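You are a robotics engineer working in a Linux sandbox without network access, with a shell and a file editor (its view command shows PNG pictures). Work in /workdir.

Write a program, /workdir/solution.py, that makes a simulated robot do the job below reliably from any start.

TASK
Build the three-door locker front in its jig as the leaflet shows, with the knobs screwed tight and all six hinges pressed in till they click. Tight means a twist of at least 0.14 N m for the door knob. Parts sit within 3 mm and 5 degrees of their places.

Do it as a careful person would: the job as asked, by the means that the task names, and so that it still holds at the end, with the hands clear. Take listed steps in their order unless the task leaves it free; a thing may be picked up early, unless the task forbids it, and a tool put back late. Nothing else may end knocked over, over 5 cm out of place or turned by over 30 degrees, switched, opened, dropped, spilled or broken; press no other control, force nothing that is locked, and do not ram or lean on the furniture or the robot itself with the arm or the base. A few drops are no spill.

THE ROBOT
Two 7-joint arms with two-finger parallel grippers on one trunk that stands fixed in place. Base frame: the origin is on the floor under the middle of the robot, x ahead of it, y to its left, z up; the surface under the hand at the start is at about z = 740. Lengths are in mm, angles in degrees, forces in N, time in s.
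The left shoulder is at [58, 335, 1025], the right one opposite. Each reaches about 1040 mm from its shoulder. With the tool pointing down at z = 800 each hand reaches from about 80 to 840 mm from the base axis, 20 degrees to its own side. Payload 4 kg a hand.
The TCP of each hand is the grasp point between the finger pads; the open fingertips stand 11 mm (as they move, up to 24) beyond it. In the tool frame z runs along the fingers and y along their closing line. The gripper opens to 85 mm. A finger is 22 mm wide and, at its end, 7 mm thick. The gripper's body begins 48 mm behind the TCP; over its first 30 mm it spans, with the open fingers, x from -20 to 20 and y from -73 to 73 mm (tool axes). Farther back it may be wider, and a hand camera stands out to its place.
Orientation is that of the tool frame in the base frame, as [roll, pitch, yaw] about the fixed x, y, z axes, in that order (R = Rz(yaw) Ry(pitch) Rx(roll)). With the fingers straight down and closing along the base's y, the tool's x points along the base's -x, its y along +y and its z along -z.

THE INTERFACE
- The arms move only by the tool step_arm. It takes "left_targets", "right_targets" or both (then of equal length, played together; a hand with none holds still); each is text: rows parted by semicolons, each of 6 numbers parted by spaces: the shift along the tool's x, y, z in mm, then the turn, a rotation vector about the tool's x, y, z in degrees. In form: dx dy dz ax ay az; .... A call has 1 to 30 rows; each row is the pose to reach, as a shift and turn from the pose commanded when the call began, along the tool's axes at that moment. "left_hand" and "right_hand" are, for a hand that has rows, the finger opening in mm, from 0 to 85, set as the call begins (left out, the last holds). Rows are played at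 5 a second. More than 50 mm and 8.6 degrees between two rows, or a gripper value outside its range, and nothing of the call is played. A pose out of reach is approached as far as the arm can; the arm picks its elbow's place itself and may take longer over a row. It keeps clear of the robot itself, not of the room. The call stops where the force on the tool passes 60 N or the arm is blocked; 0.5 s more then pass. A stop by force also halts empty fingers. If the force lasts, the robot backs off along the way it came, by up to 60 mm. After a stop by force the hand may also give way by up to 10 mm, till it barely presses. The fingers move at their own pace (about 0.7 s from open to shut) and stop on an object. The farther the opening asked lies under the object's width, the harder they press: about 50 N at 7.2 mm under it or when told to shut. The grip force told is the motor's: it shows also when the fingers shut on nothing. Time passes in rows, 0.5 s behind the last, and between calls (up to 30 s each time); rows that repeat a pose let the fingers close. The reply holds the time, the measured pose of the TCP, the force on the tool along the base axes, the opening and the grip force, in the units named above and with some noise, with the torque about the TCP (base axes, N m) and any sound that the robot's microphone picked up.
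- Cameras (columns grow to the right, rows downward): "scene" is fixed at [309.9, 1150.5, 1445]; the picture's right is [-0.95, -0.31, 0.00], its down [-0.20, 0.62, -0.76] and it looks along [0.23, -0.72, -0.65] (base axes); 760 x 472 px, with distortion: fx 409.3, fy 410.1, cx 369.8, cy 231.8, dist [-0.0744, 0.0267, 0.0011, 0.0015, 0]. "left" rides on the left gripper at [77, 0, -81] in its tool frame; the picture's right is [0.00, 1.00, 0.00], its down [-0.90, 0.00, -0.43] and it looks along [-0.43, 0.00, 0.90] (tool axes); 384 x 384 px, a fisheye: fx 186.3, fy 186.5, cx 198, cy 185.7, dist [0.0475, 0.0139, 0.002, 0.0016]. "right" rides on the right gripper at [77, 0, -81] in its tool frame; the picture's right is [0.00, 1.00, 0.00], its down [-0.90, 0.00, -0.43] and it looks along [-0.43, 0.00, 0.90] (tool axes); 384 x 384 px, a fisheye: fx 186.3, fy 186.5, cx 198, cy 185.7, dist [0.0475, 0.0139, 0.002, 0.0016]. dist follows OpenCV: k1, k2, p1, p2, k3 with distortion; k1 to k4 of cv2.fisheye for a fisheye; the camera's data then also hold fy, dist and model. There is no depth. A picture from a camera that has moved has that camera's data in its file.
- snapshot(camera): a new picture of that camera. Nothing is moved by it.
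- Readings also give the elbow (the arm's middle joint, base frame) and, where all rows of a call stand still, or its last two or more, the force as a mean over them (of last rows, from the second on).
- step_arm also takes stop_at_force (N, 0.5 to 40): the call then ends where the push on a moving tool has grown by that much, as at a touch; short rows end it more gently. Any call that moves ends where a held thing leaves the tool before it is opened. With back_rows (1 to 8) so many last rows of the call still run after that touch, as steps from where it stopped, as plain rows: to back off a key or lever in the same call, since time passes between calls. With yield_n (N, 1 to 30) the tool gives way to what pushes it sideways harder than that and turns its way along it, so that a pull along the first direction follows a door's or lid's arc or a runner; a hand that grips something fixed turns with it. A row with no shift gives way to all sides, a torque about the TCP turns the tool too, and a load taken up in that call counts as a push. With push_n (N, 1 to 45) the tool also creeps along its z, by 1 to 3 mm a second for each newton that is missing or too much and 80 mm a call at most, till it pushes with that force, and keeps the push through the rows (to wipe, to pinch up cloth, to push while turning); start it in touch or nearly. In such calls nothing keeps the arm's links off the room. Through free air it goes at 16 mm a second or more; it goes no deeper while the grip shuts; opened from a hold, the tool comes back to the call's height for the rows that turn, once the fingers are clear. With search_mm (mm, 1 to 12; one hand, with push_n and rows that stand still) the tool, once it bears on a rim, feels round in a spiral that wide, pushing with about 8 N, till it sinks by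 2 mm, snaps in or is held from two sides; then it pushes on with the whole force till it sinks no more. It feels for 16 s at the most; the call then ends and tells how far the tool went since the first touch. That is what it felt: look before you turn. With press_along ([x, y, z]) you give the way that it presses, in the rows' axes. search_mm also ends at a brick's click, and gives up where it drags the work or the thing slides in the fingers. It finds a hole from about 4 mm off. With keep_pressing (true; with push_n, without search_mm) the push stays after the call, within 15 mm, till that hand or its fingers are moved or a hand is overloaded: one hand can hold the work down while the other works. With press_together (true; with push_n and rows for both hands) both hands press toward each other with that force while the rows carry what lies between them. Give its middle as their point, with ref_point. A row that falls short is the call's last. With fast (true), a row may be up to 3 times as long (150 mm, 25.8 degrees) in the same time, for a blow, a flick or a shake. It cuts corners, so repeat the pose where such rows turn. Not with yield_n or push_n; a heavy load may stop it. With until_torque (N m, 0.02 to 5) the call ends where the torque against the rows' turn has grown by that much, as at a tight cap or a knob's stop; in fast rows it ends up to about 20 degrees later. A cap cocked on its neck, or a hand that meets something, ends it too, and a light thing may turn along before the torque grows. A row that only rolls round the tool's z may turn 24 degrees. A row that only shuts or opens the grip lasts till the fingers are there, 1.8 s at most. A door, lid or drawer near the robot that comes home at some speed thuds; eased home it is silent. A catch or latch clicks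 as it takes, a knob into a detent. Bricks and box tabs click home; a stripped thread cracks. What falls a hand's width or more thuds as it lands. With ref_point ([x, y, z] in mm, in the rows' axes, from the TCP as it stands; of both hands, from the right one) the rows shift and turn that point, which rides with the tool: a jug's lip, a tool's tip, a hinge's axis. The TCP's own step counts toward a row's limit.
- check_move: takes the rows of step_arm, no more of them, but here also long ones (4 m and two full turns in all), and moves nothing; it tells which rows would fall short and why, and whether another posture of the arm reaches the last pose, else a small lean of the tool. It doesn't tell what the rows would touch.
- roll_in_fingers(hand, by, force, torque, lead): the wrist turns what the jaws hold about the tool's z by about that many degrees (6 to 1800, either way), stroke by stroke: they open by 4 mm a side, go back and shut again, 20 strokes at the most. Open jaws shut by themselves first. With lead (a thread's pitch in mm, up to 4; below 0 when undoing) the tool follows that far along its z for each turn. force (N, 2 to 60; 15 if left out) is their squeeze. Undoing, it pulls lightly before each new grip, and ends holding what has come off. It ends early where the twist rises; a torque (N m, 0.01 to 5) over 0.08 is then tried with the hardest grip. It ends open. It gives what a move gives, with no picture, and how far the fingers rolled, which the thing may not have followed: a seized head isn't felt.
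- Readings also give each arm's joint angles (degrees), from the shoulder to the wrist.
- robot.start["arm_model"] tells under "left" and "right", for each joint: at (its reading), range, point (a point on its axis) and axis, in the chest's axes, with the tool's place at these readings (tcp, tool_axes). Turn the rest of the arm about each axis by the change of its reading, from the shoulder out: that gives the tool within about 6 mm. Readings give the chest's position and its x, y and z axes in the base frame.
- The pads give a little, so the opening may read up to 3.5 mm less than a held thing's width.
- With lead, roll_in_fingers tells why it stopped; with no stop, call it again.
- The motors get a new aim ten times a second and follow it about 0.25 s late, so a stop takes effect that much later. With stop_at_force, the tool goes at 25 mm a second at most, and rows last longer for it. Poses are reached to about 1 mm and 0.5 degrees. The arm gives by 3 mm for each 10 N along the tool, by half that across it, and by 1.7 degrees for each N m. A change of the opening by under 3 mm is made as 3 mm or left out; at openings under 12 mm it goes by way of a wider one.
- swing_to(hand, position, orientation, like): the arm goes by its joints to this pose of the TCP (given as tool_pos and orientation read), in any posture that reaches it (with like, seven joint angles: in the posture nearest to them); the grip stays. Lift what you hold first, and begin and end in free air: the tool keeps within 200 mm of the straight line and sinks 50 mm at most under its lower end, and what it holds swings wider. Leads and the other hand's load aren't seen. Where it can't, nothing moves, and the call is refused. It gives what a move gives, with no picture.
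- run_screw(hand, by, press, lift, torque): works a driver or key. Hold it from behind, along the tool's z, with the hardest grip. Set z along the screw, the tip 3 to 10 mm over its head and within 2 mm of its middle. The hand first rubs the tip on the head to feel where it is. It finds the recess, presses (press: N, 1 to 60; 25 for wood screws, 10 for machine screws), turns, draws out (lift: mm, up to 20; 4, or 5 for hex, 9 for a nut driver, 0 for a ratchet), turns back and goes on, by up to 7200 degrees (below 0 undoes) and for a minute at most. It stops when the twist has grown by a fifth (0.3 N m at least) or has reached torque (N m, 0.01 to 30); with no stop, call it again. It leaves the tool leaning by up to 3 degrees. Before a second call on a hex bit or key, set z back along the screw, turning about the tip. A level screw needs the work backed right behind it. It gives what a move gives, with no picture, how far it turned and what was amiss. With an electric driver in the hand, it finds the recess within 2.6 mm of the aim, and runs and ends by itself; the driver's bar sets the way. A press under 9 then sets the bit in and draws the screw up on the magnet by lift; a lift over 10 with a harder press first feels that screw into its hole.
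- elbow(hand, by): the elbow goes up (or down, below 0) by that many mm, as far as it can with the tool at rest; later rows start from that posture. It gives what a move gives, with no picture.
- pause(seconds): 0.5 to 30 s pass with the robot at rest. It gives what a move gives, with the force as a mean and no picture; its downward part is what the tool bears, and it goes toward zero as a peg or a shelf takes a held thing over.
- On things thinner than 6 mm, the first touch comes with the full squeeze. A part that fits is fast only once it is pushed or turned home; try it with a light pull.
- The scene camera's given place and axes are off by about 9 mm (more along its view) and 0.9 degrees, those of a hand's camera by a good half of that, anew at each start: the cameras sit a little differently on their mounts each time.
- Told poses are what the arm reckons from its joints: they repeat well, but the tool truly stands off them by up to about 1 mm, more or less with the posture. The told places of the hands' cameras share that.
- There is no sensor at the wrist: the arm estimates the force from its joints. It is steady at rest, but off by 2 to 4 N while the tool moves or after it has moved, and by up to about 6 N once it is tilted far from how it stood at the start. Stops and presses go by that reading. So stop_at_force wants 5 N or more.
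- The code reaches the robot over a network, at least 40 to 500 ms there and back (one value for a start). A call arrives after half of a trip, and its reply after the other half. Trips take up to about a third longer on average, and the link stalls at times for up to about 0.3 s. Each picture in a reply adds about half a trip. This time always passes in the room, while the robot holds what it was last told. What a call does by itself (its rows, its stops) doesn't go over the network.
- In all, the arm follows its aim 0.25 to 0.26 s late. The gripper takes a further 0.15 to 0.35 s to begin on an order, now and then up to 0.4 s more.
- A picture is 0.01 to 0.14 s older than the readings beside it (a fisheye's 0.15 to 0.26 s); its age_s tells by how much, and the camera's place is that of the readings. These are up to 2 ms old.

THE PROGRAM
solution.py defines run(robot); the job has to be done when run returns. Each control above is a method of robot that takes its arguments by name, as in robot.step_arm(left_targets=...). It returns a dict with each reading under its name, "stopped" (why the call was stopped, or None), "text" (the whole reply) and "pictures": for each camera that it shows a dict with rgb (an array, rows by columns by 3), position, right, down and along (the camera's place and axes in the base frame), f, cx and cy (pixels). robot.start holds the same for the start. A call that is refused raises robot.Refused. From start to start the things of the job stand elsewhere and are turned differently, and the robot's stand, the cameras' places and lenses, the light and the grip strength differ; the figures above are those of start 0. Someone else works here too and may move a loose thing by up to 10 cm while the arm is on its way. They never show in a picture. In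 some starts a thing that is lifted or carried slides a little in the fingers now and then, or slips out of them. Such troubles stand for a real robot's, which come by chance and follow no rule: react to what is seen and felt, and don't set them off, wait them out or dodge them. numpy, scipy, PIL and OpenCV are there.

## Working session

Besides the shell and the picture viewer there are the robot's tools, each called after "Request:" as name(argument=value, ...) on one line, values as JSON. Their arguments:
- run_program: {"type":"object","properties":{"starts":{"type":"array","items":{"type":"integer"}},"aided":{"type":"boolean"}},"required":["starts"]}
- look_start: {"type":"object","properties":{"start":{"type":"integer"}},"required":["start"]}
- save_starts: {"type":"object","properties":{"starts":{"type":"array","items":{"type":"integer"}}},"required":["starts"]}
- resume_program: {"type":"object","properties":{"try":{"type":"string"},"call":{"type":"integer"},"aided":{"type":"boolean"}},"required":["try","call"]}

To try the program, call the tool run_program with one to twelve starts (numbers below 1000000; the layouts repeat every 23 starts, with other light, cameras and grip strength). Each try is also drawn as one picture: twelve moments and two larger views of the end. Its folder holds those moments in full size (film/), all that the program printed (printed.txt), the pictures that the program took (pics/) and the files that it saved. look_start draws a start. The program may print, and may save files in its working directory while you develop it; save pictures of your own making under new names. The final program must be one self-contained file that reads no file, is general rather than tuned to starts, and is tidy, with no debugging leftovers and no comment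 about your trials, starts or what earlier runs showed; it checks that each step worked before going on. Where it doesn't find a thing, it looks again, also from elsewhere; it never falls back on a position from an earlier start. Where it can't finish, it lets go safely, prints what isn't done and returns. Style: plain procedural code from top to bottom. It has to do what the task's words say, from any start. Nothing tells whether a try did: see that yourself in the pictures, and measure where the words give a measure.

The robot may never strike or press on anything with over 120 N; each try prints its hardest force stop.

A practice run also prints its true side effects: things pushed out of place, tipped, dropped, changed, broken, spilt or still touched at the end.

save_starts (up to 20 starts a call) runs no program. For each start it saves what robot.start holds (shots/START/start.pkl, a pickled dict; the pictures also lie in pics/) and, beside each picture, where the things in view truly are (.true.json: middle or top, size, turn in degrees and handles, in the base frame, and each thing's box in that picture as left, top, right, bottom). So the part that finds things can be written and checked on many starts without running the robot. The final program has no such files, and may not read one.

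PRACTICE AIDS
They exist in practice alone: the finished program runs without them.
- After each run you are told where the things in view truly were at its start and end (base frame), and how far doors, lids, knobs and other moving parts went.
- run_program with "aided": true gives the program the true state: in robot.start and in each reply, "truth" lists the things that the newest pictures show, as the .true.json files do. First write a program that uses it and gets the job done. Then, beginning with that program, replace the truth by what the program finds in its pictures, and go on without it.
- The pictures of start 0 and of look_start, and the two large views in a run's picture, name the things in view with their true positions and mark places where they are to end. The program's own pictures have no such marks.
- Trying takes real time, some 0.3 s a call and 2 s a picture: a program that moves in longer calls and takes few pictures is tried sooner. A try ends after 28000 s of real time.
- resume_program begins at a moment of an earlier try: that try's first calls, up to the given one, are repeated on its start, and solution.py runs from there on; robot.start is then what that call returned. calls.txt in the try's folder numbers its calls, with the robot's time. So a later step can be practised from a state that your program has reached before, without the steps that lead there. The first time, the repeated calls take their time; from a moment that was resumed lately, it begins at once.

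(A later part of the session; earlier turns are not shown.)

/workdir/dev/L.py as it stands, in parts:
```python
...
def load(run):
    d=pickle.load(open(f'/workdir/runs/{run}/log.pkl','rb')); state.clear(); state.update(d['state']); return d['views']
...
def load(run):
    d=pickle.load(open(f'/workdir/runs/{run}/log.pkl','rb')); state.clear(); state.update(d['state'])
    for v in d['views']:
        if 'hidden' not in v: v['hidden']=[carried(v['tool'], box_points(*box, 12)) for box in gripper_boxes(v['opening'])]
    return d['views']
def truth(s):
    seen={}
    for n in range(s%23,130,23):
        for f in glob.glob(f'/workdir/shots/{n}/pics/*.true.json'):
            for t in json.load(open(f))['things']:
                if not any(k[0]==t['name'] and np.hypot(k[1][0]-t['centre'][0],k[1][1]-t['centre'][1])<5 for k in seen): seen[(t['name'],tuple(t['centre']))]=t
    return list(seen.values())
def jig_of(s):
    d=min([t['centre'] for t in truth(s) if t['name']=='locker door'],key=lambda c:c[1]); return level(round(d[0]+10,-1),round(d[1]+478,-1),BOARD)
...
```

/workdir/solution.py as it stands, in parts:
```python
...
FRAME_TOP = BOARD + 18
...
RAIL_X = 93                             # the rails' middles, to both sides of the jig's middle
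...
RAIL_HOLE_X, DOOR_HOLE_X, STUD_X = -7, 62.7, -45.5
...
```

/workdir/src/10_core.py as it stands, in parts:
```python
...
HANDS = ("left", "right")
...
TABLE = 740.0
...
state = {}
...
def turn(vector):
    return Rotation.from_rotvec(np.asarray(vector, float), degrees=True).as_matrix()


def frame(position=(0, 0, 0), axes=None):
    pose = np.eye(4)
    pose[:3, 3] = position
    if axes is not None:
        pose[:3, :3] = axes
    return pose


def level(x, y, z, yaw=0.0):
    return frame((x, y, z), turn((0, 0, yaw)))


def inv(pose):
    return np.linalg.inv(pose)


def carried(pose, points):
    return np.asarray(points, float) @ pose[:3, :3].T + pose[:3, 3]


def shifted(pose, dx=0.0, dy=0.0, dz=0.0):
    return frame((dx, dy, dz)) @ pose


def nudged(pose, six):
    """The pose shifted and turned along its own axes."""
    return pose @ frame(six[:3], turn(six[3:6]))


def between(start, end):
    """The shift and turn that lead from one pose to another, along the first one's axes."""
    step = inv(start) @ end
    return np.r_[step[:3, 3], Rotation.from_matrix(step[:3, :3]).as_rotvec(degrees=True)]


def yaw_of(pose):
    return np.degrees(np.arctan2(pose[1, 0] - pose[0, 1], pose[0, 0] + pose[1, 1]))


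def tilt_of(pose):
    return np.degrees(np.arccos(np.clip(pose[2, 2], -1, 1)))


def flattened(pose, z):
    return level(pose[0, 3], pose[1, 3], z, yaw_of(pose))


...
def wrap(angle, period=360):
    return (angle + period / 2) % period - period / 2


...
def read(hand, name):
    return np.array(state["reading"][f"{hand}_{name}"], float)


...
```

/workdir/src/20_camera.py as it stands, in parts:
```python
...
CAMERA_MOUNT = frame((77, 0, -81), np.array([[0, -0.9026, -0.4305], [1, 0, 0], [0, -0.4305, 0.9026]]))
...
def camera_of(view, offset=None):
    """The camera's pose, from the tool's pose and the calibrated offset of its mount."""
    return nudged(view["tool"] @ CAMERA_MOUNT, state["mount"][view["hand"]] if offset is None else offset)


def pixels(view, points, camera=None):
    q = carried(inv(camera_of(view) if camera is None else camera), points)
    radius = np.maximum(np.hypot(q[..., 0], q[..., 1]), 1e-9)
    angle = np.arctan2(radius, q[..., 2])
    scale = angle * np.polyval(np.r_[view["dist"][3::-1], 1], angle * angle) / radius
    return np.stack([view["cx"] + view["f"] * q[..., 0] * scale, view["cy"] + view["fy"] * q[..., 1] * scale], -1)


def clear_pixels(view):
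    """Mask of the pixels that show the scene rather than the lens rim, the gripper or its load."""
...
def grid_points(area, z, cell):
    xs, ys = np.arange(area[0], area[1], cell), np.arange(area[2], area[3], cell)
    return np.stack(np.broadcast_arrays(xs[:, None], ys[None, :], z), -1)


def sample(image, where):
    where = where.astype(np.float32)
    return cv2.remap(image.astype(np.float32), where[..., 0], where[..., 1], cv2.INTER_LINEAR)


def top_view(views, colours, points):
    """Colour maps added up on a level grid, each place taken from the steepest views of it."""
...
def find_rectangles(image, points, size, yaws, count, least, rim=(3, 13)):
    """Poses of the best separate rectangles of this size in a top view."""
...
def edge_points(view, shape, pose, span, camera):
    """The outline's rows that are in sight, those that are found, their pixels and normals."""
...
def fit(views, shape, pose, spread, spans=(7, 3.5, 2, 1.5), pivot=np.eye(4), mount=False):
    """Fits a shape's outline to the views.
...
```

View /workdir/m.png

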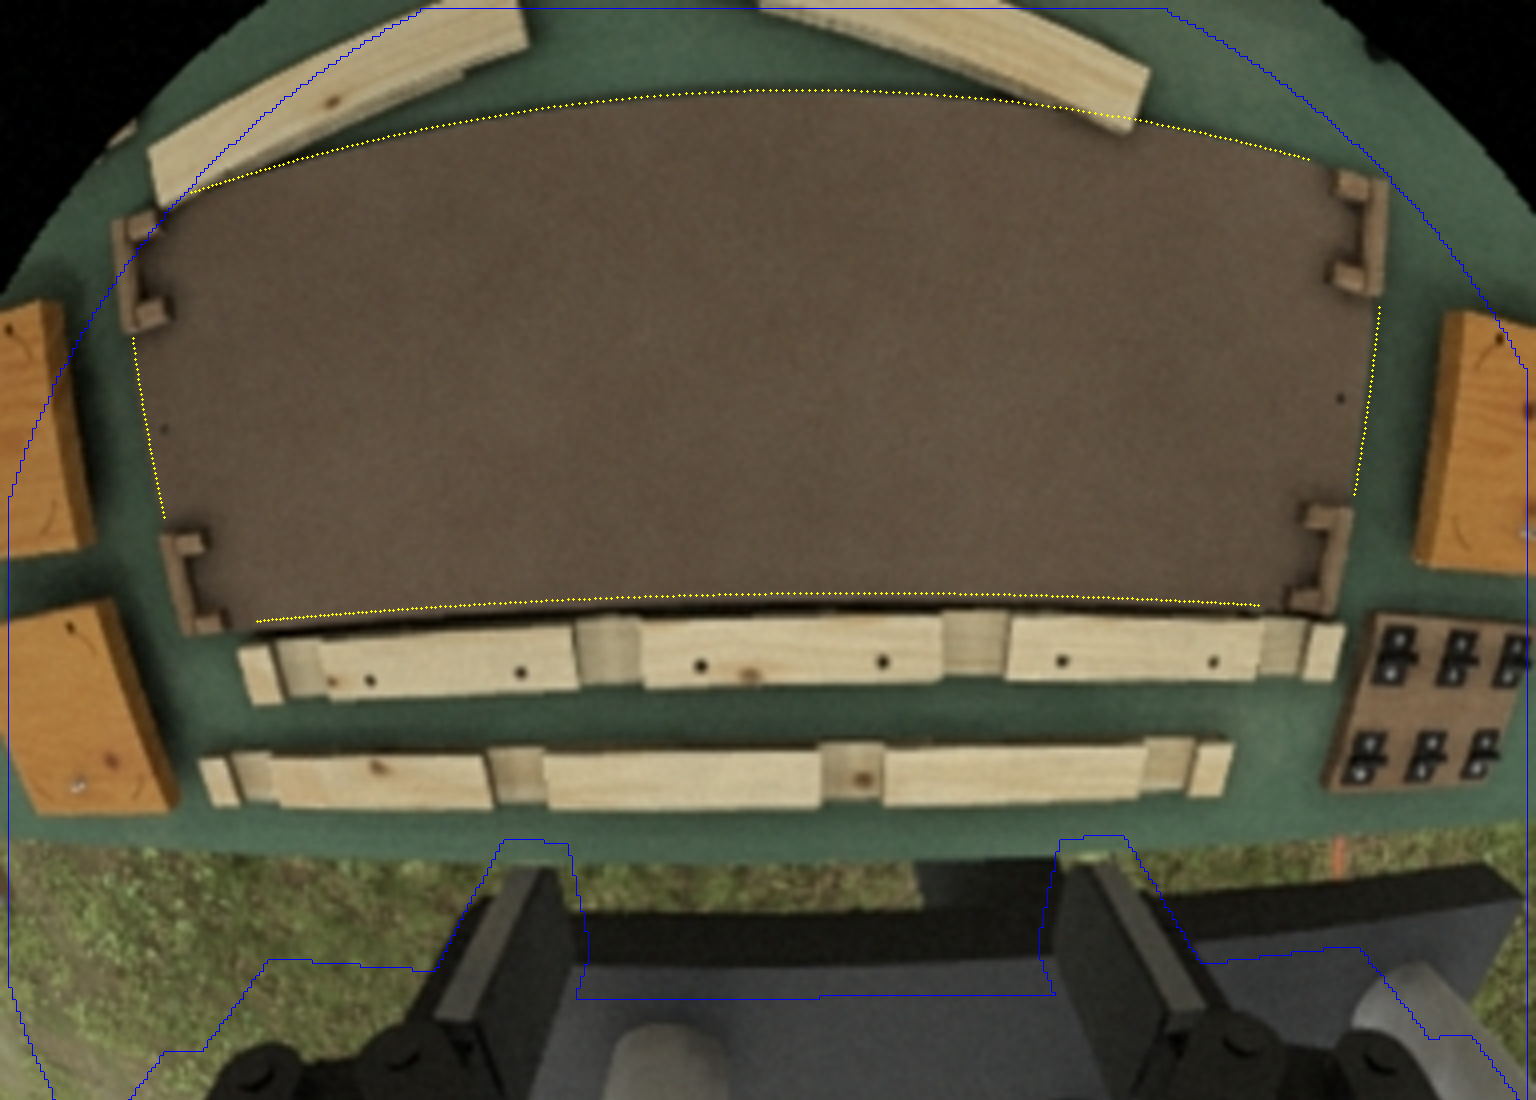

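```bash
cd /workdir; python3 - <<'E'
exec(open('/workdir/dev/L.py').read())
for s in (0,2,6,9):
    V=load(f'010_start{s}'); m0=dict(state['mount'])
    for h in ('left',):
        cv=[v for v in V if 'calib' in v['stack'] and v['hand']==h]
        d=jig_of(s)@(level(-170,478,28,2) if h=='left' else level(-10,-478,28,2))
        print(s,'old',m0[h])
        for mix in ((1,0,-0.6),(1,0,0),(0,1,0),(1,-1,0)):
            state['mount'][h]=m0[h].copy()
            p,q=fit(cv,dict(BARE_DOOR,mix=mix,faint=0.003),d,(20,20,10,5,5,5),spans=(3,1.5,1.5),mount=True)
            print('  ',mix,between(d,p),round(q,2),state['mount'][h])
        state['mount'][h]=np.zeros(6)
        p,q=fit(cv,BARE_DOOR,d,(20,20,10,5,5,5),spans=(16,8,3,1.5),mount=True)
        sv=[v for v in V if 'calib' not in v['stack'] and v['hand']==h]
        for t in truth(s):
            if 'rail' in t['name']:
                P=level(*t['centre'][:2],758,t['yaw']+90); p,q=fit(sv[-1:],SHAPES[t['name']],P,(8,8,0,0,0,3)); print('    ',t['name'],between(P,p)[[0,1,5]],round(q,2))
        p,q=fit(sv,JIG,jig_of(s),(8,8,0,0,0,3)); print('    jig',between(jig_of(s),p)[[0,1,5]],q)
E
```

```text
0 old [-3.35  0.46 -7.05 -0.95 -0.1   0.3 ]
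   (1, 0, -0.6) [-0.65  0.67 -1.4   0.11  0.46 -0.05] 0.89 [-3.21  0.01 -6.7  -1.02 -0.18  0.31]
   (1, 0, 0) [-0.66  0.67 -1.37  0.12  0.46 -0.05] 0.89 [-3.21  0.02 -6.7  -1.01 -0.18  0.31]
   (0, 1, 0) [-0.65  0.66 -1.32  0.15  0.47 -0.06] 0.89 [-3.21  0.04 -6.72 -1.01 -0.18  0.31]
   (1, -1, 0) [-0.65  0.67 -1.46  0.09  0.47 -0.04] 0.89 [-3.19 -0.02 -6.68 -1.02 -0.19  0.31]
     plain rail [-2.81  1.92  0.27] 0.64
     drilled rail [-1.8   2.87  0.63] 0.72
    jig [-3.13  2.79  0.14] 0.24
2 old [-1.69  3.19 -8.22 -0.21  0.11 -0.16]
   (1, 0, -0.6) [ 0.04  0.3  -0.87 -0.24 -0.17  0.09] 1.0 [-1.86  3.2  -8.12 -0.19  0.17 -0.16]
   (1, 0, 0) [ 0.03  0.3  -0.83 -0.23 -0.17  0.09] 1.0 [-1.87  3.21 -8.13 -0.18  0.17 -0.16]
   (0, 1, 0) [ 0.06  0.29 -0.63 -0.19 -0.14  0.08] 0.98 [-1.81  3.26 -8.24 -0.18  0.15 -0.16]
   (1, -1, 0) [ 0.02  0.3  -0.96 -0.24 -0.2   0.09] 1.0 [-1.9   3.17 -8.06 -0.18  0.19 -0.16]
     plain rail [-0.38 -0.6  -0.27] 0.68
     drilled rail [-0.3   0.04  0.54] 0.58
    jig [-1.21  1.28  0.  ] 0.2235294117647059
6 old [ 0.49 -3.19 15.03  0.29  0.73  0.11]
   (1, 0, -0.6) [-0.98  0.45 -0.88 -0.03 -0.16  0.25] 1.0 [ 0.35 -3.29 15.26  0.32  0.79  0.07]
   (1, 0, 0) [-0.99  0.45 -0.87 -0.03 -0.16  0.25] 1.0 [ 0.37 -3.27 15.28  0.33  0.78  0.07]
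   (0, 1, 0) [-0.99  0.44 -0.83 -0.02 -0.15  0.25] 1.0 [ 0.39 -3.27 15.3   0.34  0.78  0.07]
   (1, -1, 0) [-0.97  0.45 -0.88 -0.05 -0.16  0.24] 1.0 [ 0.34 -3.3  15.23  0.31  0.79  0.08]
     plain rail [-1.13  0.06  0.61] 0.46
     drilled rail [-0.02  0.52  0.56] 0.6
    jig [1.85 2.32 0.13] 0.1930232558139535
9 old [-0.31  6.8   6.74  0.27 -0.16  0.04]
   (1, 0, -0.6) [-0.36  0.32 -0.64 -0.18  0.03  0.05] 1.0 [-0.34  6.7   6.82  0.25 -0.15  0.05]
   (1, 0, 0) [-0.37  0.32 -0.62 -0.18  0.01  0.05] 0.99 [-0.36  6.72  6.82  0.26 -0.14  0.05]
   (0, 1, 0) [-0.35  0.3  -0.54 -0.13  0.03  0.04] 0.96 [-0.33  6.81  6.75  0.28 -0.15  0.05]
   (1, -1, 0) [-0.38  0.32 -0.64 -0.21 -0.    0.04] 0.98 [-0.4   6.64  6.83  0.23 -0.14  0.07]
     plain rail [ 0.24 -0.82 -0.6 ] 0.46
     drilled rail [ 0.21  0.07 -0.53] 0.38
    jig [ 0.68  0.07 -0.05] 0.23595505617977527
```

```bash
cd /workdir; python3 - <<'E'
exec(open('/workdir/dev/L.py').read())
for s in (0,6,9):
    V=load(f'010_start{s}'); J=jig_of(s)
    doors=[J@level(-170,478,28,2),J@level(20,478,28,-3),J@level(-10,-478,28,2)]
    def tr(o,P):
        o=o.copy(); o[:,:3]=carried(P,o[:,:3]); o[:,3:6]=o[:,3:6]@P[:3,:3].T; return o
    O=np.vstack([tr(DOOR_EDGES,d) for d in doors]+[tr(DOOR_HOLES,d) for d in doors])
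    sh=dict(BARE_DOOR,outline=O); O[:,2]-=780
    for v in V:
        if v['hand']!='left': continue
        W=level(0,0,780); cam=camera_of(v); piv=inv(W)@cam
        p,q=fit([v],sh,W,(5,5,5,2,2,2),spans=(5,2,1.5),pivot=piv)
        print(s,'cal' if 'calib' in v['stack'] else 'sur',v['tool'][:3,3].round(),between(cam,p@piv),round(q,2),v['age_s'])
E
```

```text
0 sur [ 446.  679. 1041.] [-2.33 -0.37  0.87 -0.37  0.07  0.11] 0.94 0.184
0 sur [ 640.  641. 1040.] [-1.94 -3.    1.87 -0.81 -0.06 -0.06] 0.81 0.178
0 sur [ 700.  250. 1042.] [-0.53 -1.67 -0.21 -0.58 -0.21 -0.15] 0.67 0.19
0 sur [ 445.  232. 1040.] [-0.74  1.26  0.96 -0.01 -0.15 -0.22] 0.35 0.18
0 cal [350. 847. 825.] [ 1.21 -1.32 -0.27 -0.36 -0.03 -0.02] 1.0 0.197
0 cal [422. 758. 886.] [ 0.29 -0.82 -0.02 -0.31  0.04 -0.03] 0.98 0.201
0 cal [314. 808. 844.] [ 1.3   0.03  0.51 -0.38 -0.34 -0.16] 1.0 0.18
0 cal [339. 695. 814.] [-0.29 -0.65  0.12 -0.59 -0.03 -0.05] 0.92 0.183
0 cal [264. 711. 872.] [ 0.53 -0.55  0.73 -0.43 -0.42 -0.26] 1.0 0.187
0 cal [351. 628. 819.] [-0.08 -1.53 -1.13 -0.43 -0.35 -0.19] 1.0 0.198
0 cal [392. 675. 893.] [ 0.59 -1.37 -1.63 -0.26 -0.23 -0.13] 0.96 0.179
6 sur [ 444.  680. 1040.] [-0.59 -0.87  1.12 -0.06 -0.03 -0.16] 1.0 0.181
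6 sur [ 641.  640. 1040.] [-1.16 -0.15  1.37  0.01 -0.03 -0.12] 0.98 0.193
6 sur [ 700.  250. 1039.] [-0.54 -0.24  0.51  0.02 -0.08 -0.24] 0.82 0.169
6 sur [ 444.  232. 1040.] [ 0.55 -0.65  1.23  0.   -0.11 -0.23] 1.0 0.163
6 cal [359. 920. 843.] [ 0.3   0.52  0.02  0.22  0.15 -0.09] 1.0 0.18
6 cal [381. 809. 814.] [-0.3   0.41  0.67 -0.07  0.03 -0.19] 0.92 0.19
6 cal [306. 824. 871.] [ 0.45  0.38  1.75  0.17 -0.18 -0.3 ] 1.0 0.193
6 cal [393. 741. 819.] [-0.29 -0.3  -0.05  0.03 -0.12 -0.14] 1.0 0.185
6 cal [434. 790. 893.] [-0.43 -0.08  0.31  0.12 -0.04 -0.17] 0.96 0.164
9 sur [ 445.  680. 1039.] [-2.96 -0.52  1.32  0.04  0.36  0.14] 0.81 0.207
9 sur [ 640.  639. 1040.] [-0.87  0.33  1.43 -0.    0.08  0.21] 0.83 0.199
9 sur [ 700.  250. 1040.] [ 0.26 -0.74  0.7  -0.07 -0.01  0.03] 0.29 0.198
9 sur [ 444.  231. 1039.] [-2.48  1.13 -0.07  0.22  0.27  0.07] 0.52 0.224
9 cal [306. 847. 824.] [-0.42  0.35  0.18  0.04  0.27  0.13] 1.0 0.227
9 cal [376. 758. 885.] [-0.72 -0.    0.02 -0.05  0.2   0.01] 0.98 0.214
9 cal [270. 807. 844.] [ 0.44  0.31  0.88  0.08 -0.05 -0.06] 1.0 0.197
9 cal [293. 695. 814.] [-0.67  0.56  0.15  0.01  0.21  0.1 ] 0.92 0.225
9 cal [220. 711. 872.] [ 0.68  0.11  0.95  0.05 -0.27 -0.15] 1.0 0.225
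9 cal [306. 628. 818.] [-0.21 -0.34 -0.41 -0.07  0.01 -0.03] 0.92 0.226
9 cal [347. 675. 893.] [-0.52 -0.41 -0.26 -0.02  0.06 -0.03] 0.96 0.206
```

```bash
cd /workdir; cat > dev/bundle.py <<'E'
exec(open('/workdir/dev/L.py').read())
def tr(o,P):
    o=o.copy(); o[:,:3]=carried(P,o[:,:3]); o[:,3:6]=o[:,3:6]@P[:3,:3].T; return o
for s in range(0,11):
  for h in HANDS:
    V=load(f'010_start{s}'); J=jig_of(s)
    doors=[J@level(-170,478,28,2),J@level(20,478,28,-3),J@level(-10,-478,28,2)]
    O=np.vstack([tr(DOOR_EDGES,d) for d in doors]+[tr(DOOR_HOLES,d) for d in doors]); O[:,2]-=780
    sh=dict(BARE_DOOR,outline=O); W=level(0,0,780)
    V=[v for v in V if v['hand']==h]
    seen=[edge_points(v,sh,W,4,camera_of(v)) for v in V]
    def err(x,per=False):
        out=[]
        for k,(v,(_,rows,at,n)) in enumerate(zip(V,seen)):
            if not len(rows): continue
            w=dict(v,cx=v['cx']+x[6],cy=v['cy']+x[7],f=v['f']*(1+x[8]/100),fy=v['fy']*(1+x[8]/100),dist=np.array(v['dist'])+[x[9]/100,0,0,0])
            cam=camera_of(v,x[:6]); cam=shifted(cam,*x[11+3*k:14+3*k])
            out.append(((pixels(w,carried(W,rows[:,:3]),cam)-at)*n).sum(1)+x[10]*rows[:,6])
        return np.concatenate(out)
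    res=[]
    for pr in (1e-3,5):
        sp=np.r_[[20]*6,[pr]*4,1,[0.5]*(3*len(V))]
        x0=np.r_[state['mount'][h],np.zeros(5+3*len(V))]
        r=least_squares(lambda x:np.r_[err(x)/0.3,(x-x0)/sp],x0,loss='soft_l1',x_scale=sp)
        res.append((r.x,1.48*np.median(abs(err(r.x)))))
    print(s,h[0],'old',state['mount'][h],'fix',res[0][0][:6],round(res[0][1],3),'free',res[1][0][6:11],round(res[1][1],3),'shift',res[0][0][11:].reshape(-1,3).mean(0),res[0][0][11:].reshape(-1,3).std(0))
E
python3 dev/bundle.py
```

```text
0 l old [-3.35  0.46 -7.05 -0.95 -0.1   0.3 ] fix [-2.66  1.38 -7.09 -0.57 -0.07  0.36] 0.161 free [-0.61 -0.67  0.09 -0.17 -0.01] 0.158 shift [ 0.58 -0.47 -0.  ] [0.79 0.78 0.3 ]
0 r old [ 6.6  -4.63  8.01 -0.27  0.32 -0.15] fix [ 6.85 -4.14  8.16 -0.27  0.39 -0.21] 0.157 free [ 0.23  0.47  0.32 -0.16 -0.12] 0.157 shift [-0.68 -0.15 -0.02] [0.47 0.35 0.12]
1 l old [-3.03  0.03  4.22 -0.41  0.11 -0.44] fix [-2.62  0.42  4.23 -0.33  0.06 -0.44] 0.152 free [-0.54  0.24  0.23 -0.21 -0.04] 0.149 shift [-0.09 -0.16  0.03] [0.28 0.32 0.25]
1 r old [-0.58  0.78 -0.84 -0.35 -0.15 -0.11] fix [-0.45  0.97 -0.7  -0.34 -0.22 -0.19] 0.166 free [ 0.08 -0.26  0.05  0.   -0.16] 0.165 shift [-0.31  0.16 -0.  ] [0.23 0.24 0.15]
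2 l old [-1.69  3.19 -8.22 -0.21  0.11 -0.16] fix [-1.17  3.57 -8.35 -0.14 -0.01 -0.17] 0.149 free [-0.68  0.37  0.32 -0.23 -0.01] 0.141 shift [-0.08 -0.15 -0.06] [0.21 0.27 0.5 ]
2 r old [ 1.06  5.08 10.15  0.12 -0.03  0.59] fix [ 1.03  5.   10.38  0.11  0.03  0.63] 0.172 free [ 0.16  0.18  0.54 -0.28 -0.15] 0.169 shift [ 0.06 -0.23 -0.04] [0.44 0.23 0.3 ]
3 l old [-0.92  2.15 -1.23 -0.19  0.11 -0.45] fix [-0.75  2.21 -1.83 -0.15  0.04 -0.29] 0.138 free [-0.22 -0.28  0.1  -0.16  0.06] 0.134 shift [ 0.37 -0.02  0.02] [0.26 0.55 0.31]
3 r old [-0.82  3.87 -3.35  0.17 -0.53 -0.11] fix [-0.69  3.9  -3.5   0.18 -0.5  -0.13] 0.147 free [-0.53 -0.07  0.43 -0.15 -0.05] 0.145 shift [ 0.15 -0.08 -0.  ] [0.15 0.35 0.16]
4 l old [-4.13  2.01  3.82 -0.1   0.17  0.27] fix [-3.92  1.98  3.26 -0.18  0.11  0.32] 0.135 free [ 0.09  0.51  0.27 -0.17  0.03] 0.133 shift [ 0.03 -0.18  0.01] [0.27 0.21 0.26]
4 r old [-0.18  4.34  0.73  0.32  0.28 -0.01] fix [-0.12  4.18  0.36  0.23  0.3   0.09] 0.144 free [-0.34 -0.22  0.24 -0.05 -0.03] 0.144 shift [ 0.12 -0.28 -0.01] [0.27 0.29 0.22]
5 l old [ 0.92 -1.96 -2.78 -0.44  0.13 -0.09] fix [ 0.84 -2.11 -3.11 -0.52  0.1  -0.12] 0.135 free [-0.52  0.21  0.28 -0.14 -0.01] 0.129 shift [-0.04  0.23  0.04] [0.31 0.39 0.46]
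5 r old [-2.98 -3.98 14.19 -0.24 -0.39  0.34] fix [-2.66 -3.56 13.96 -0.16 -0.47  0.29] 0.166 free [-0.43  0.35  0.44 -0.06 -0.14] 0.166 shift [-0.03  0.05 -0.01] [0.12 0.23 0.14]
6 l old [ 0.49 -3.19 15.03  0.29  0.73  0.11] fix [ 0.68 -3.12 14.26  0.25  0.79  0.3 ] 0.157 free [ 0.13  0.59  0.39 -0.32 -0.06] 0.142 shift [ 0.26 -0.09 -0.  ] [0.37 0.37 0.36]
6 r old [ 1.82 -3.52 -1.69 -0.44  0.13 -0.39] fix [ 2.28 -2.96 -2.27 -0.32  0.09 -0.4 ] 0.148 free [-0.75 -0.27  0.2  -0.16 -0.01] 0.146 shift [ 0.25 -0.15  0.05] [0.33 0.26 0.19]
7 l old [ 2.79  4.4  -7.07  0.01 -0.03  0.13] fix [ 3.45  4.55 -7.74  0.02 -0.09  0.04] 0.124 free [-0.4  -0.26  0.2  -0.27  0.06] 0.119 shift [ 0.31 -0.24  0.01] [0.33 0.36 0.45]
7 r old [-1.42  4.04  8.2  -0.04 -0.59  0.17] fix [-0.92  3.98  8.58 -0.07 -0.59  0.02] 0.17 free [-0.91 -0.36  0.48 -0.06 -0.15] 0.169 shift [-0.23 -0.21 -0.03] [0.37 0.3  0.2 ]
8 l old [ -2.62  -2.22 -12.77  -0.13  -0.57   0.21] fix [ -1.93  -1.93 -13.29  -0.06  -0.65   0.37] 0.146 free [-0.24 -0.36  0.33 -0.3   0.03] 0.138 shift [ 0.5  -0.39  0.05] [0.71 0.54 0.39]
8 r old [ 1.55 -0.8  -0.92 -0.29 -0.21  0.33] fix [ 1.39 -0.85 -1.17 -0.35 -0.17  0.34] 0.145 free [-0.16  0.09  0.24 -0.06 -0.05] 0.144 shift [-0.06  0.07  0.02] [0.1  0.26 0.21]
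9 l old [-0.31  6.8   6.74  0.27 -0.16  0.04] fix [ 0.46  6.82  6.46  0.24 -0.32  0.01] 0.174 free [-0.07 -0.53  0.09 -0.14  0.06] 0.173 shift [ 0.18 -0.37  0.02] [0.34 0.55 0.24]
9 r old [ 0.63 -3.66 11.28  0.08 -0.13  0.02] fix [ 0.52 -3.12 11.41  0.21 -0.04 -0.04] 0.139 free [-0.19  0.38  0.27 -0.09  0.02] 0.144 shift [-0.24 -0.02 -0.01] [0.21 0.18 0.21]
10 l old [-2.18  2.48  5.95 -0.12  0.2   0.29] fix [-2.12  2.85  5.42 -0.12  0.19  0.22] 0.154 free [ 0.38 -0.1   0.18 -0.18  0.06] 0.152 shift [-0.05  0.03  0.05] [0.25 0.11 0.32]
10 r old [ 1.27 -3.17  3.31  0.35 -0.09  0.08] fix [ 1.46 -3.66  3.14  0.23 -0.14  0.14] 0.164 free [-0.38  0.27  0.34 -0.11 -0.12] 0.161 shift [ 0.44 -0.02  0.01] [0.28 0.27 0.17]
```

```bash
cd /workdir; cat >> dev/bundle.py <<'E'
    ref=res[0][0][:6]; m0=state['mount'][h].copy()
    def cmp(m):
        A=nudged(CAMERA_MOUNT,ref); B=nudged(CAMERA_MOUNT,m); D=B@inv(A)
        return np.r_[carried(D,(0,0,10))-(0,0,10),carried(D,(0,0,110))-(0,0,110),between(np.eye(4),D)[3:]]
    d=doors[0] if h=='left' else doors[2]; cv=[v for v in V if 'calib' in v['stack']]
    row=[cmp(m0)]
    for views,sp,shape in ((cv,(20,20,10,5,5,5),BARE_DOOR),(V,(20,20,10,5,5,5),BARE_DOOR),(V,(20,20,0,0,0,5),BARE_DOOR),(V,(20,20,0,0,0,5),SHAPES['door']),(cv,(20,20,0,0,0,5),SHAPES['door'])):
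        state['mount'][h]=m0.copy(); fit(views,shape,d,sp,spans=(4,2,1.5),mount=True); row.append(cmp(state['mount'][h]))
    ALL.append(row)
ALL=np.array(ALL); print(np.sqrt((ALL**2).mean(0))); print(abs(ALL).max(0))
E
sed -i 's/^for s in range(0,11):/ALL=[]\nfor s in range(0,11):/; s/for pr in (1e-3,5)/for pr in (1e-3,)/; /^    print(s,h/d' dev/bundle.py; python3 dev/bundle.py
```

```text
[[0.21 0.32 0.39 0.2  0.31 0.39 0.07 0.1  0.08]
 [0.2  0.33 0.47 0.2  0.32 0.47 0.09 0.12 0.09]
 [0.2  0.34 0.45 0.2  0.26 0.45 0.08 0.11 0.08]
 [0.19 0.35 0.23 0.2  0.26 0.23 0.07 0.07 0.07]
 [0.19 0.36 0.19 0.2  0.26 0.19 0.08 0.06 0.07]
 [0.2  0.32 0.24 0.21 0.32 0.24 0.06 0.09 0.07]]
[[0.51 0.73 0.76 0.51 0.82 0.76 0.15 0.38 0.17]
 [0.45 0.77 1.06 0.58 0.97 1.06 0.17 0.44 0.21]
 [0.48 0.94 0.96 0.55 0.77 0.96 0.15 0.42 0.21]
 [0.45 0.93 0.38 0.54 0.68 0.38 0.15 0.22 0.16]
 [0.45 0.97 0.33 0.54 0.69 0.33 0.16 0.2  0.15]
 [0.46 0.83 0.52 0.56 0.84 0.52 0.17 0.29 0.16]]
```

```bash
cd /workdir; cat > src/40_find.py <<'E'


# ------------------------------------------------------------------------------ finding things
# A solid is the pose of a top face and its size; it fills all the room below that face.

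def solids(without=None):
    found = list(state["fixtures"])
    for part in state["parts"]:
        if part is not without:
            shape = SHAPES[part["kind"]]
            found.append((part["pose"] @ level(0, 0, shape["rise"]), shape["size"]))
            if part["kind"] == "door":
                found.append((part["pose"] @ level(STUD_X, 0, 11), (12, 12)))
    return found


def outside(points, pose, size):
    """How far the points lie beside a rectangle; below 0 where they are over it."""
    return (abs(carried(inv(pose), points)[..., :2]) - np.array(size) / 2).max(-1)


def clearance(points, obstacles):
    frames = np.linalg.inv([pose for pose, _ in obstacles])
    local = points @ frames[:, :3, :3].transpose(0, 2, 1) + frames[:, None, :3, 3]
    beside = abs(local[..., :2]) - np.array([size for _, size in obstacles])[:, None] / 2
    return float(np.maximum(beside.max(-1), local[..., 2]).min())


def bench_grid(z):
    x, y = state["jig"][:2, 3]
    return grid_points(np.array(BENCH) + (x, x, y, y), z, 3)


def steepest(views, pose):
    """The views that show this place, the one most nearly above it first."""
    def slant(view):
        ray = camera_of(view)[:3, 3] - pose[:3, 3]
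        return np.hypot(*ray[:2]) / ray[2]

    return sorted((view for view in views if sample(clear_pixels(view), pixels(view, pose[None, None, :3, 3])) > 0), key=slant)


def resting_heights(kind, pose, without=None):
    """The heights at which a part may lie flat in this place."""
    under = [top[2, 3] for top, size in solids(without) if tilt_of(top) < 10 and outside(pose[:3, 3], top, size) < 0]
    floor = max(z for z in under if z < FRAME_TOP + 5)
    heights = [floor + SHAPES[kind]["depth"]]
    if kind == "door" and floor == TABLE:
        heights.insert(0, BLOCK_TOP + 18)
    if kind == "hinge" and floor == TRAY_TOP:
        heights.insert(0, TRAY_TOP + 2)
    return heights


def measure(views, kind, pose, heights):
    """Fits a part that lies flat at one of the heights, or else leans on something."""
    best, best_share = pose, 0.0
    for z in heights:
        flat, share = fit(views, SHAPES[kind], flattened(pose, z), (8, 8, 0, 0, 0, 4 * (kind != "knob")))
        if share > 0.8:
            return flat, share
        if share > best_share:
            best, best_share = flat, share
    if kind != "knob":
        leaning, share = fit(views, SHAPES[kind], pose, (10, 10, 15, 8, 8, 4), spans=(12, 7, 3.5, 2, 1.5))
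        if share > best_share + 0.2:
            return leaning, share
    return best, best_share


def find(views, kind, count):
    """Adds up to count parts of this kind that the views show and that are not known yet."""
    shape = SHAPES[kind]
    points = bench_grid(BLOCK_TOP + 18 if kind == "door" else TABLE + 18)
    image = top_view(views, [shape["colour"]], points)
    for part in state["parts"]:
        if SHAPES[part["kind"]]["colour"] == shape["colour"]:
            image[outside(points, part["pose"], SHAPES[part["kind"]]["size"]) < 4] = 0
    leaflet = carried(inv(state["leaflet"]), points)
    image[(leaflet[..., 0] > 0) & (abs(leaflet[..., 1]) < 215)] = 0
    yaws = np.arange(-90, 90, min(1000 / shape["size"][1], 15))
    guesses = {"door": (0, 90, 180, 270), "drilled rail": (0, 180)}.get(kind, (0,))
    found = []
    for pose in find_rectangles(image, points, shape["size"], yaws, shape["count"] + 3, 0.3):
        fits = [measure([view], kind, pose @ level(0, 0, 0, yaw), resting_heights(kind, pose))
                for view in steepest(views, pose)[:2] for yaw in guesses]
        found.append(max(fits, key=lambda result: result[1], default=(pose, 0)))
    for pose, share in sorted(found, key=lambda result: -result[1])[:count]:
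        if share > 0.45:
            state["parts"].append({"kind": kind, "pose": pose, "placed": False, "share": share})
    state.setdefault("dbg", {})[kind] = [round(s, 2) for _, s in found]


def find_fixtures(views):
    """Notes the jig with its pockets, the leaflet, the hinge tray and free blocks as obstacles."""
    jig = state["jig"]
    points = bench_grid(TABLE + 8)
    image = 1 - top_view(views, ["green"], points)
    ahead = carried(inv(jig), points)[..., 0]
    image[(ahead < 190) | (ahead > 320)] = 0
    foot = find_rectangles(image, points, (24, 420), np.arange(-8, 8.1, 1), 1, 0.2, rim=(2, 12))
    state["leaflet"] = flattened(foot[0], TABLE) @ level(-16, 0, 0) if foot else jig @ level(220, 0, -12)
    face = state["leaflet"] @ frame(axes=turn((0, -60, 0))) @ level(150, 0, 4)
    state["fixtures"] = [(level(0, 0, TABLE), (9000, 9000)), (level(0, 0, 1300), (290, 600)), (jig, JIG["size"]),
                         (face, (320, 440 if foot else 600))]
    state["fixtures"] += [(jig @ level(x, y, 14), (63, 36)) for x in (-RAIL_X, RAIL_X) for y in (-335, 335)]
    for z, size, colours, count in ((TRAY_TOP, (126, 164), ["brown", "black"], 1), (BLOCK_TOP, (84, 84), ["brown"], 3)):
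        points = bench_grid(z)
        image = top_view(views, colours, points)
        for top, known in state["fixtures"][2:]:
            image[outside(points, flattened(top, z), known) < 6] = 0
        state["fixtures"] += [(pose, size) for pose in find_rectangles(image, points, size, range(-90, 90, 3), count, 0.65)]
E
python3 - <<'E'
exec(open('/workdir/dev/L.py').read())
import time
N={'door':'locker door','hinge':'knock-in hinge','knob':'door knob'}
for s in range(12):
    V=load(f'010_start{s}'); sv=[v for v in V if 'calib' not in v['stack']]; J=jig_of(s)
    state.update(jig=J,parts=[]); t=time.time()
    find_fixtures(sv)
    print(s,'leaf',between(J,state['leaflet'])[[0,1,5]],[(between(J,p)[[0,1,5]].round().tolist(),z) for p,z in state['fixtures'][8:]],round(time.time()-t,1))
    for k in SHAPES: find(sv,k,SHAPES[k]['count'])
    print('   ',round(time.time()-t,1),state['dbg'])
    T=truth(s); out=[]
    for k in SHAPES:
        P=[p for p in state['parts'] if p['kind']==k]
        if len(P)<SHAPES[k]['count']: out.append(f'MISSING {k}')
        for t in T:
            if t['name']==N.get(k,k) and P:
                p=min(P,key=lambda p:np.hypot(*(p['pose'][:2,3]-t['centre'][:2])))['pose']; d=np.hypot(*(p[:2,3]-t['centre'][:2]))
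                dy=wrap(yaw_of(p)-t['yaw']-90,360/len(SHAPES[k]['turns'])) if k!='knob' else 0
                if d>3.5 or abs(dy)>(3 if k=='hinge' else 1.2) or tilt_of(p)>0.1: out.append(f"{k} d{d:.1f} y{dy:.1f} t{tilt_of(p):.1f} z{p[2,3]:.0f}")
    print('   ',out)
E
```

```text
0 leaf [242.  41.   0.] [([-183.0, -478.0, 0.0], (126, 164))] 1.3
    9.4 {'door': [0.83, 0.96, 1.0], 'drilled rail': [0.96, 0.19, 0.39, 0.08], 'plain rail': [0.89, 0.47, 0.11, 0.24], 'stile': [1.0, 1.0, 1.0, 1.0, 0.09, 0.08], 'hinge': [0.83, 1.0, 0.79, 0.79, 0.83, 0.67, 0.33, 0.38, 0.25], 'knob': [0.97, 0.81, 1.0, 0.36, 0.25, 0.58]}
    ['door d3.3 y-0.2 t0.8 z782', 'plain rail d2.1 y0.1 t0.9 z760', 'stile d3.1 y-89.6 t0.0 z758', 'stile d3.8 y-89.8 t0.0 z758', 'stile d4.3 y-89.7 t0.0 z758', 'stile d0.7 y-89.8 t0.0 z758']
1 leaf [245.   -33.72  -1.  ] [([-183.0, -478.0, 0.0], (126, 164))] 1.3
    9.1 {'door': [0.98, 0.96, 1.0], 'drilled rail': [0.92, 0.22, 0.36, 0.17], 'plain rail': [0.84, 0.39, 0.06, 0.06], 'stile': [1.0, 1.0, 1.0, 1.0, 0.22], 'hinge': [0.83, 0.83, 0.75, 0.83, 0.83, 0.92, 0.38, 0.33, 0.33], 'knob': [0.92, 0.94, 0.94, 0.25, 0.31, 0.22]}
    ['door d2.7 y88.2 t3.0 z779', 'stile d1.0 y90.0 t0.0 z758', 'stile d0.4 y-89.4 t0.0 z758', 'stile d0.4 y89.5 t0.0 z758', 'stile d1.3 y89.7 t0.0 z758']
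2 leaf [236.02  22.16   3.  ] [([-186.0, -478.0, 0.0], (126, 164))] 1.4
    9.3 {'door': [0.88, 0.92, 1.0], 'drilled rail': [0.81, 0.1, 0.11, 0.12], 'plain rail': [0.78, 0.08, 0.1, 0.15], 'stile': [1.0, 0.96, 1.0, 1.0, 0.19, 0.08], 'hinge': [0.96, 0.88, 0.79, 0.96, 1.0, 0.83, 0.33, 0.12, 0.38], 'knob': [1.0, 0.89, 0.94, 0.0, 0.25, 0.71]}
    ['stile d0.8 y-89.8 t0.0 z758', 'stile d0.3 y-89.8 t0.0 z758', 'stile d0.6 y89.6 t0.0 z758', 'stile d1.2 y89.8 t0.0 z758']
3 leaf [218.01  25.44   2.  ] [([-183.0, -478.0, 0.0], (126, 164))] 1.3
    8.9 {'door': [0.94, 0.99, 0.92], 'drilled rail': [0.86, 0.06, 0.04, 0.06], 'plain rail': [0.81, 0.07, 0.21, 0.17], 'stile': [1.0, 1.0, 1.0, 1.0, 0.0], 'hinge': [0.25, 0.96, 1.0, 0.12, 0.88, 0.21, 0.83, 0.92, 0.0], 'knob': [0.58, 1.0, 0.97, 0.39, 0.28, 0.28]}
    ['stile d3.8 y-89.8 t2.0 z756', 'stile d2.1 y-89.4 t0.0 z758', 'stile d1.6 y-89.7 t0.0 z758', 'stile d0.3 y89.9 t0.0 z758', 'MISSING hinge', 'hinge d61.1 y0.2 t0.0 z756']
4 leaf [224.    71.28  -1.  ] [([-183.0, -478.0, 0.0], (126, 164))] 1.4
    9.2 {'door': [0.79, 1.0, 1.0], 'drilled rail': [0.06, 0.83, 0.03, 0.02], 'plain rail': [0.88, 0.02, 0.09, 0.08], 'stile': [1.0, 1.0, 0.99, 1.0, 0.0], 'hinge': [1.0, 0.96, 0.96, 1.0, 0.88, 1.0, 0.17, 0.46, 0.25], 'knob': [0.94, 0.89, 0.97, 0.36, 0.22, 0.25]}
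    ['stile d0.5 y-89.7 t0.0 z758', 'stile d1.0 y89.6 t0.0 z758', 'stile d0.3 y90.0 t0.0 z758', 'stile d1.1 y90.0 t0.0 z758']
5 leaf [227.01  26.56  -2.  ] [([-183.0, -478.0, 0.0], (126, 164))] 1.3
    9.5 {'door': [0.88, 1.0, 0.92], 'drilled rail': [0.9, 0.17, 0.11, 0.06], 'plain rail': [0.78, 0.21, 0.04, 0.29], 'stile': [0.96, 1.0, 1.0, 1.0], 'hinge': [0.83, 0.88, 0.21, 0.29, 1.0, 0.88, 0.83, 1.0, 0.25], 'knob': [0.83, 1.0, 0.97, 0.22, 0.0, 0.0]}
    ['drilled rail d0.9 y0.4 t0.3 z757', 'stile d1.2 y-89.6 t0.0 z758', 'stile d0.7 y89.6 t0.0 z758', 'stile d0.7 y-89.4 t0.0 z758', 'stile d0.2 y89.4 t0.0 z758', 'hinge d0.8 y-0.8 t3.6 z755']
6 leaf [221.   -49.28   1.  ] [([-186.0, -478.0, 0.0], (126, 164))] 1.4
    9.5 {'door': [1.0, 1.0, 1.0], 'drilled rail': [0.14, 0.85, 0.15, 0.12], 'plain rail': [0.85, 0.15, 0.28], 'stile': [1.0, 1.0, 0.0, 1.0, 0.18, 0.12], 'hinge': [1.0, 0.88, 1.0, 0.88, 0.17, 1.0, 1.0, 0.75, 0.33], 'knob': [1.0, 0.69, 0.89, 0.32, 0.25, 0.61]}
    ['MISSING stile', 'stile d351.2 y-65.3 t0.0 z758', 'stile d2.0 y89.7 t0.0 z758', 'stile d1.7 y-89.6 t0.0 z758', 'stile d3.2 y89.7 t0.0 z758']
7 leaf [233.06 -26.39   5.  ] [([-186.0, -478.0, 0.0], (126, 164))] 1.4
    9.2 {'door': [1.0, 1.0, 0.96], 'drilled rail': [0.62, 0.03, 0.08, 0.05], 'plain rail': [0.74, 0.08, 0.03, 0.08], 'stile': [1.0, 1.0, 1.0, 1.0, 0.0], 'hinge': [1.0, 0.88, 0.92, 1.0, 0.88, 0.83, 0.21, 0.58, 0.29], 'knob': [0.81, 0.97, 0.97, 0.31, 0.0, 0.0]}
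    ['door d4.6 y88.9 t3.2 z778', 'stile d0.5 y89.8 t0.0 z758', 'stile d1.6 y-89.9 t2.7 z758', 'stile d1.5 y-89.8 t0.0 z758', 'stile d1.1 y-89.9 t0.0 z758']
8 leaf [290.   -57.72  -1.  ] [([-183.0, -478.0, 0.0], (126, 164))] 1.3
    9.7 {'door': [0.92, 0.83, 0.99], 'drilled rail': [0.2, 0.78, 0.35, 0.1], 'plain rail': [0.91, 0.32, 0.12, 0.11], 'stile': [1.0, 1.0, 1.0, 1.0, 0.15, 0.24, 0.08], 'hinge': [0.75, 0.33, 0.17, 0.33, 0.83, 0.83, 0.88, 0.83, 0.88], 'knob': [0.83, 0.92, 0.81, 0.44, 0.42, 0.39]}
    ['door d1.2 y-179.9 t0.0 z780', 'stile d2.1 y-89.5 t0.0 z758', 'stile d2.3 y-89.9 t0.0 z758', 'stile d1.1 y-89.5 t0.0 z758', 'stile d0.6 y89.6 t0.0 z758']
9 leaf [239.    -1.28   1.  ] [([-186.0, -478.0, 0.0], (126, 164))] 1.4
    9.5 {'door': [0.96, 0.83, 0.88], 'drilled rail': [0.62, 0.08, 0.11, 0.11], 'plain rail': [0.56, 0.12, 0.18, 0.16], 'stile': [1.0, 1.0, 0.99, 0.99, 0.11, 0.25], 'hinge': [0.17, 1.0, 1.0, 0.75, 0.38, 0.29, 0.83, 0.92, 0.88], 'knob': [0.89, 0.72, 0.72, 0.25, 0.22, 0.31]}
    ['door d1.5 y179.9 t0.0 z780', 'drilled rail d0.6 y-0.3 t0.9 z757', 'stile d0.5 y-89.9 t0.0 z758', 'stile d0.2 y-89.8 t0.0 z758', 'stile d1.3 y-89.6 t0.0 z758', 'stile d0.3 y89.7 t0.0 z758', 'hinge d1.5 y0.2 t1.6 z759']
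10 leaf [242.06 -17.61  -5.  ] [([-186.0, -478.0, 0.0], (126, 164))] 1.3
    9.5 {'door': [0.92, 1.0, 0.62], 'drilled rail': [0.06, 0.78, 0.17, 0.12], 'plain rail': [0.83, 0.17, 0.11, 0.17], 'stile': [0.96, 0.99, 0.88, 0.99, 0.18], 'hinge': [0.88, 0.25, 0.83, 1.0, 0.17, 0.96, 0.83, 1.0, 0.58], 'knob': [0.53, 0.68, 1.0, 0.28, 0.36, 0.31]}
    ['stile d0.6 y-89.6 t0.0 z758', 'stile d0.7 y89.5 t0.0 z758', 'stile d1.0 y89.6 t0.0 z758', 'stile d0.4 y89.9 t0.0 z758', 'hinge d3.4 y1.3 t6.7 z751', 'knob d5.8 y0.0 t0.0 z760']
11 leaf [233.02 -24.16  -3.  ] [([-186.0, -478.0, 0.0], (126, 164)), ([18.0, 479.0, 0.0], (84, 84))] 1.3
    8.9 {'door': [1.0, 0.96, 0.88], 'drilled rail': [0.75, 0.15, 0.08, 0.08], 'plain rail': [0.83, 0.23, 0.11, 0.19], 'stile': [1.0, 1.0, 1.0, 1.0, 0.0], 'hinge': [1.0, 0.92, 0.83, 0.83, 0.92, 0.88, 0.33, 0.54, 0.46], 'knob': [0.97, 0.92, 0.97, 0.33, 0.0, 0.0]}
    ['door d1.2 y-0.1 t6.7 z766', 'door d1.5 y-179.8 t0.0 z780', 'stile d0.8 y-89.6 t0.0 z758', 'stile d0.5 y89.7 t0.0 z758', 'stile d1.2 y-89.7 t0.0 z758', 'stile d0.9 y89.8 t0.0 z758']
```

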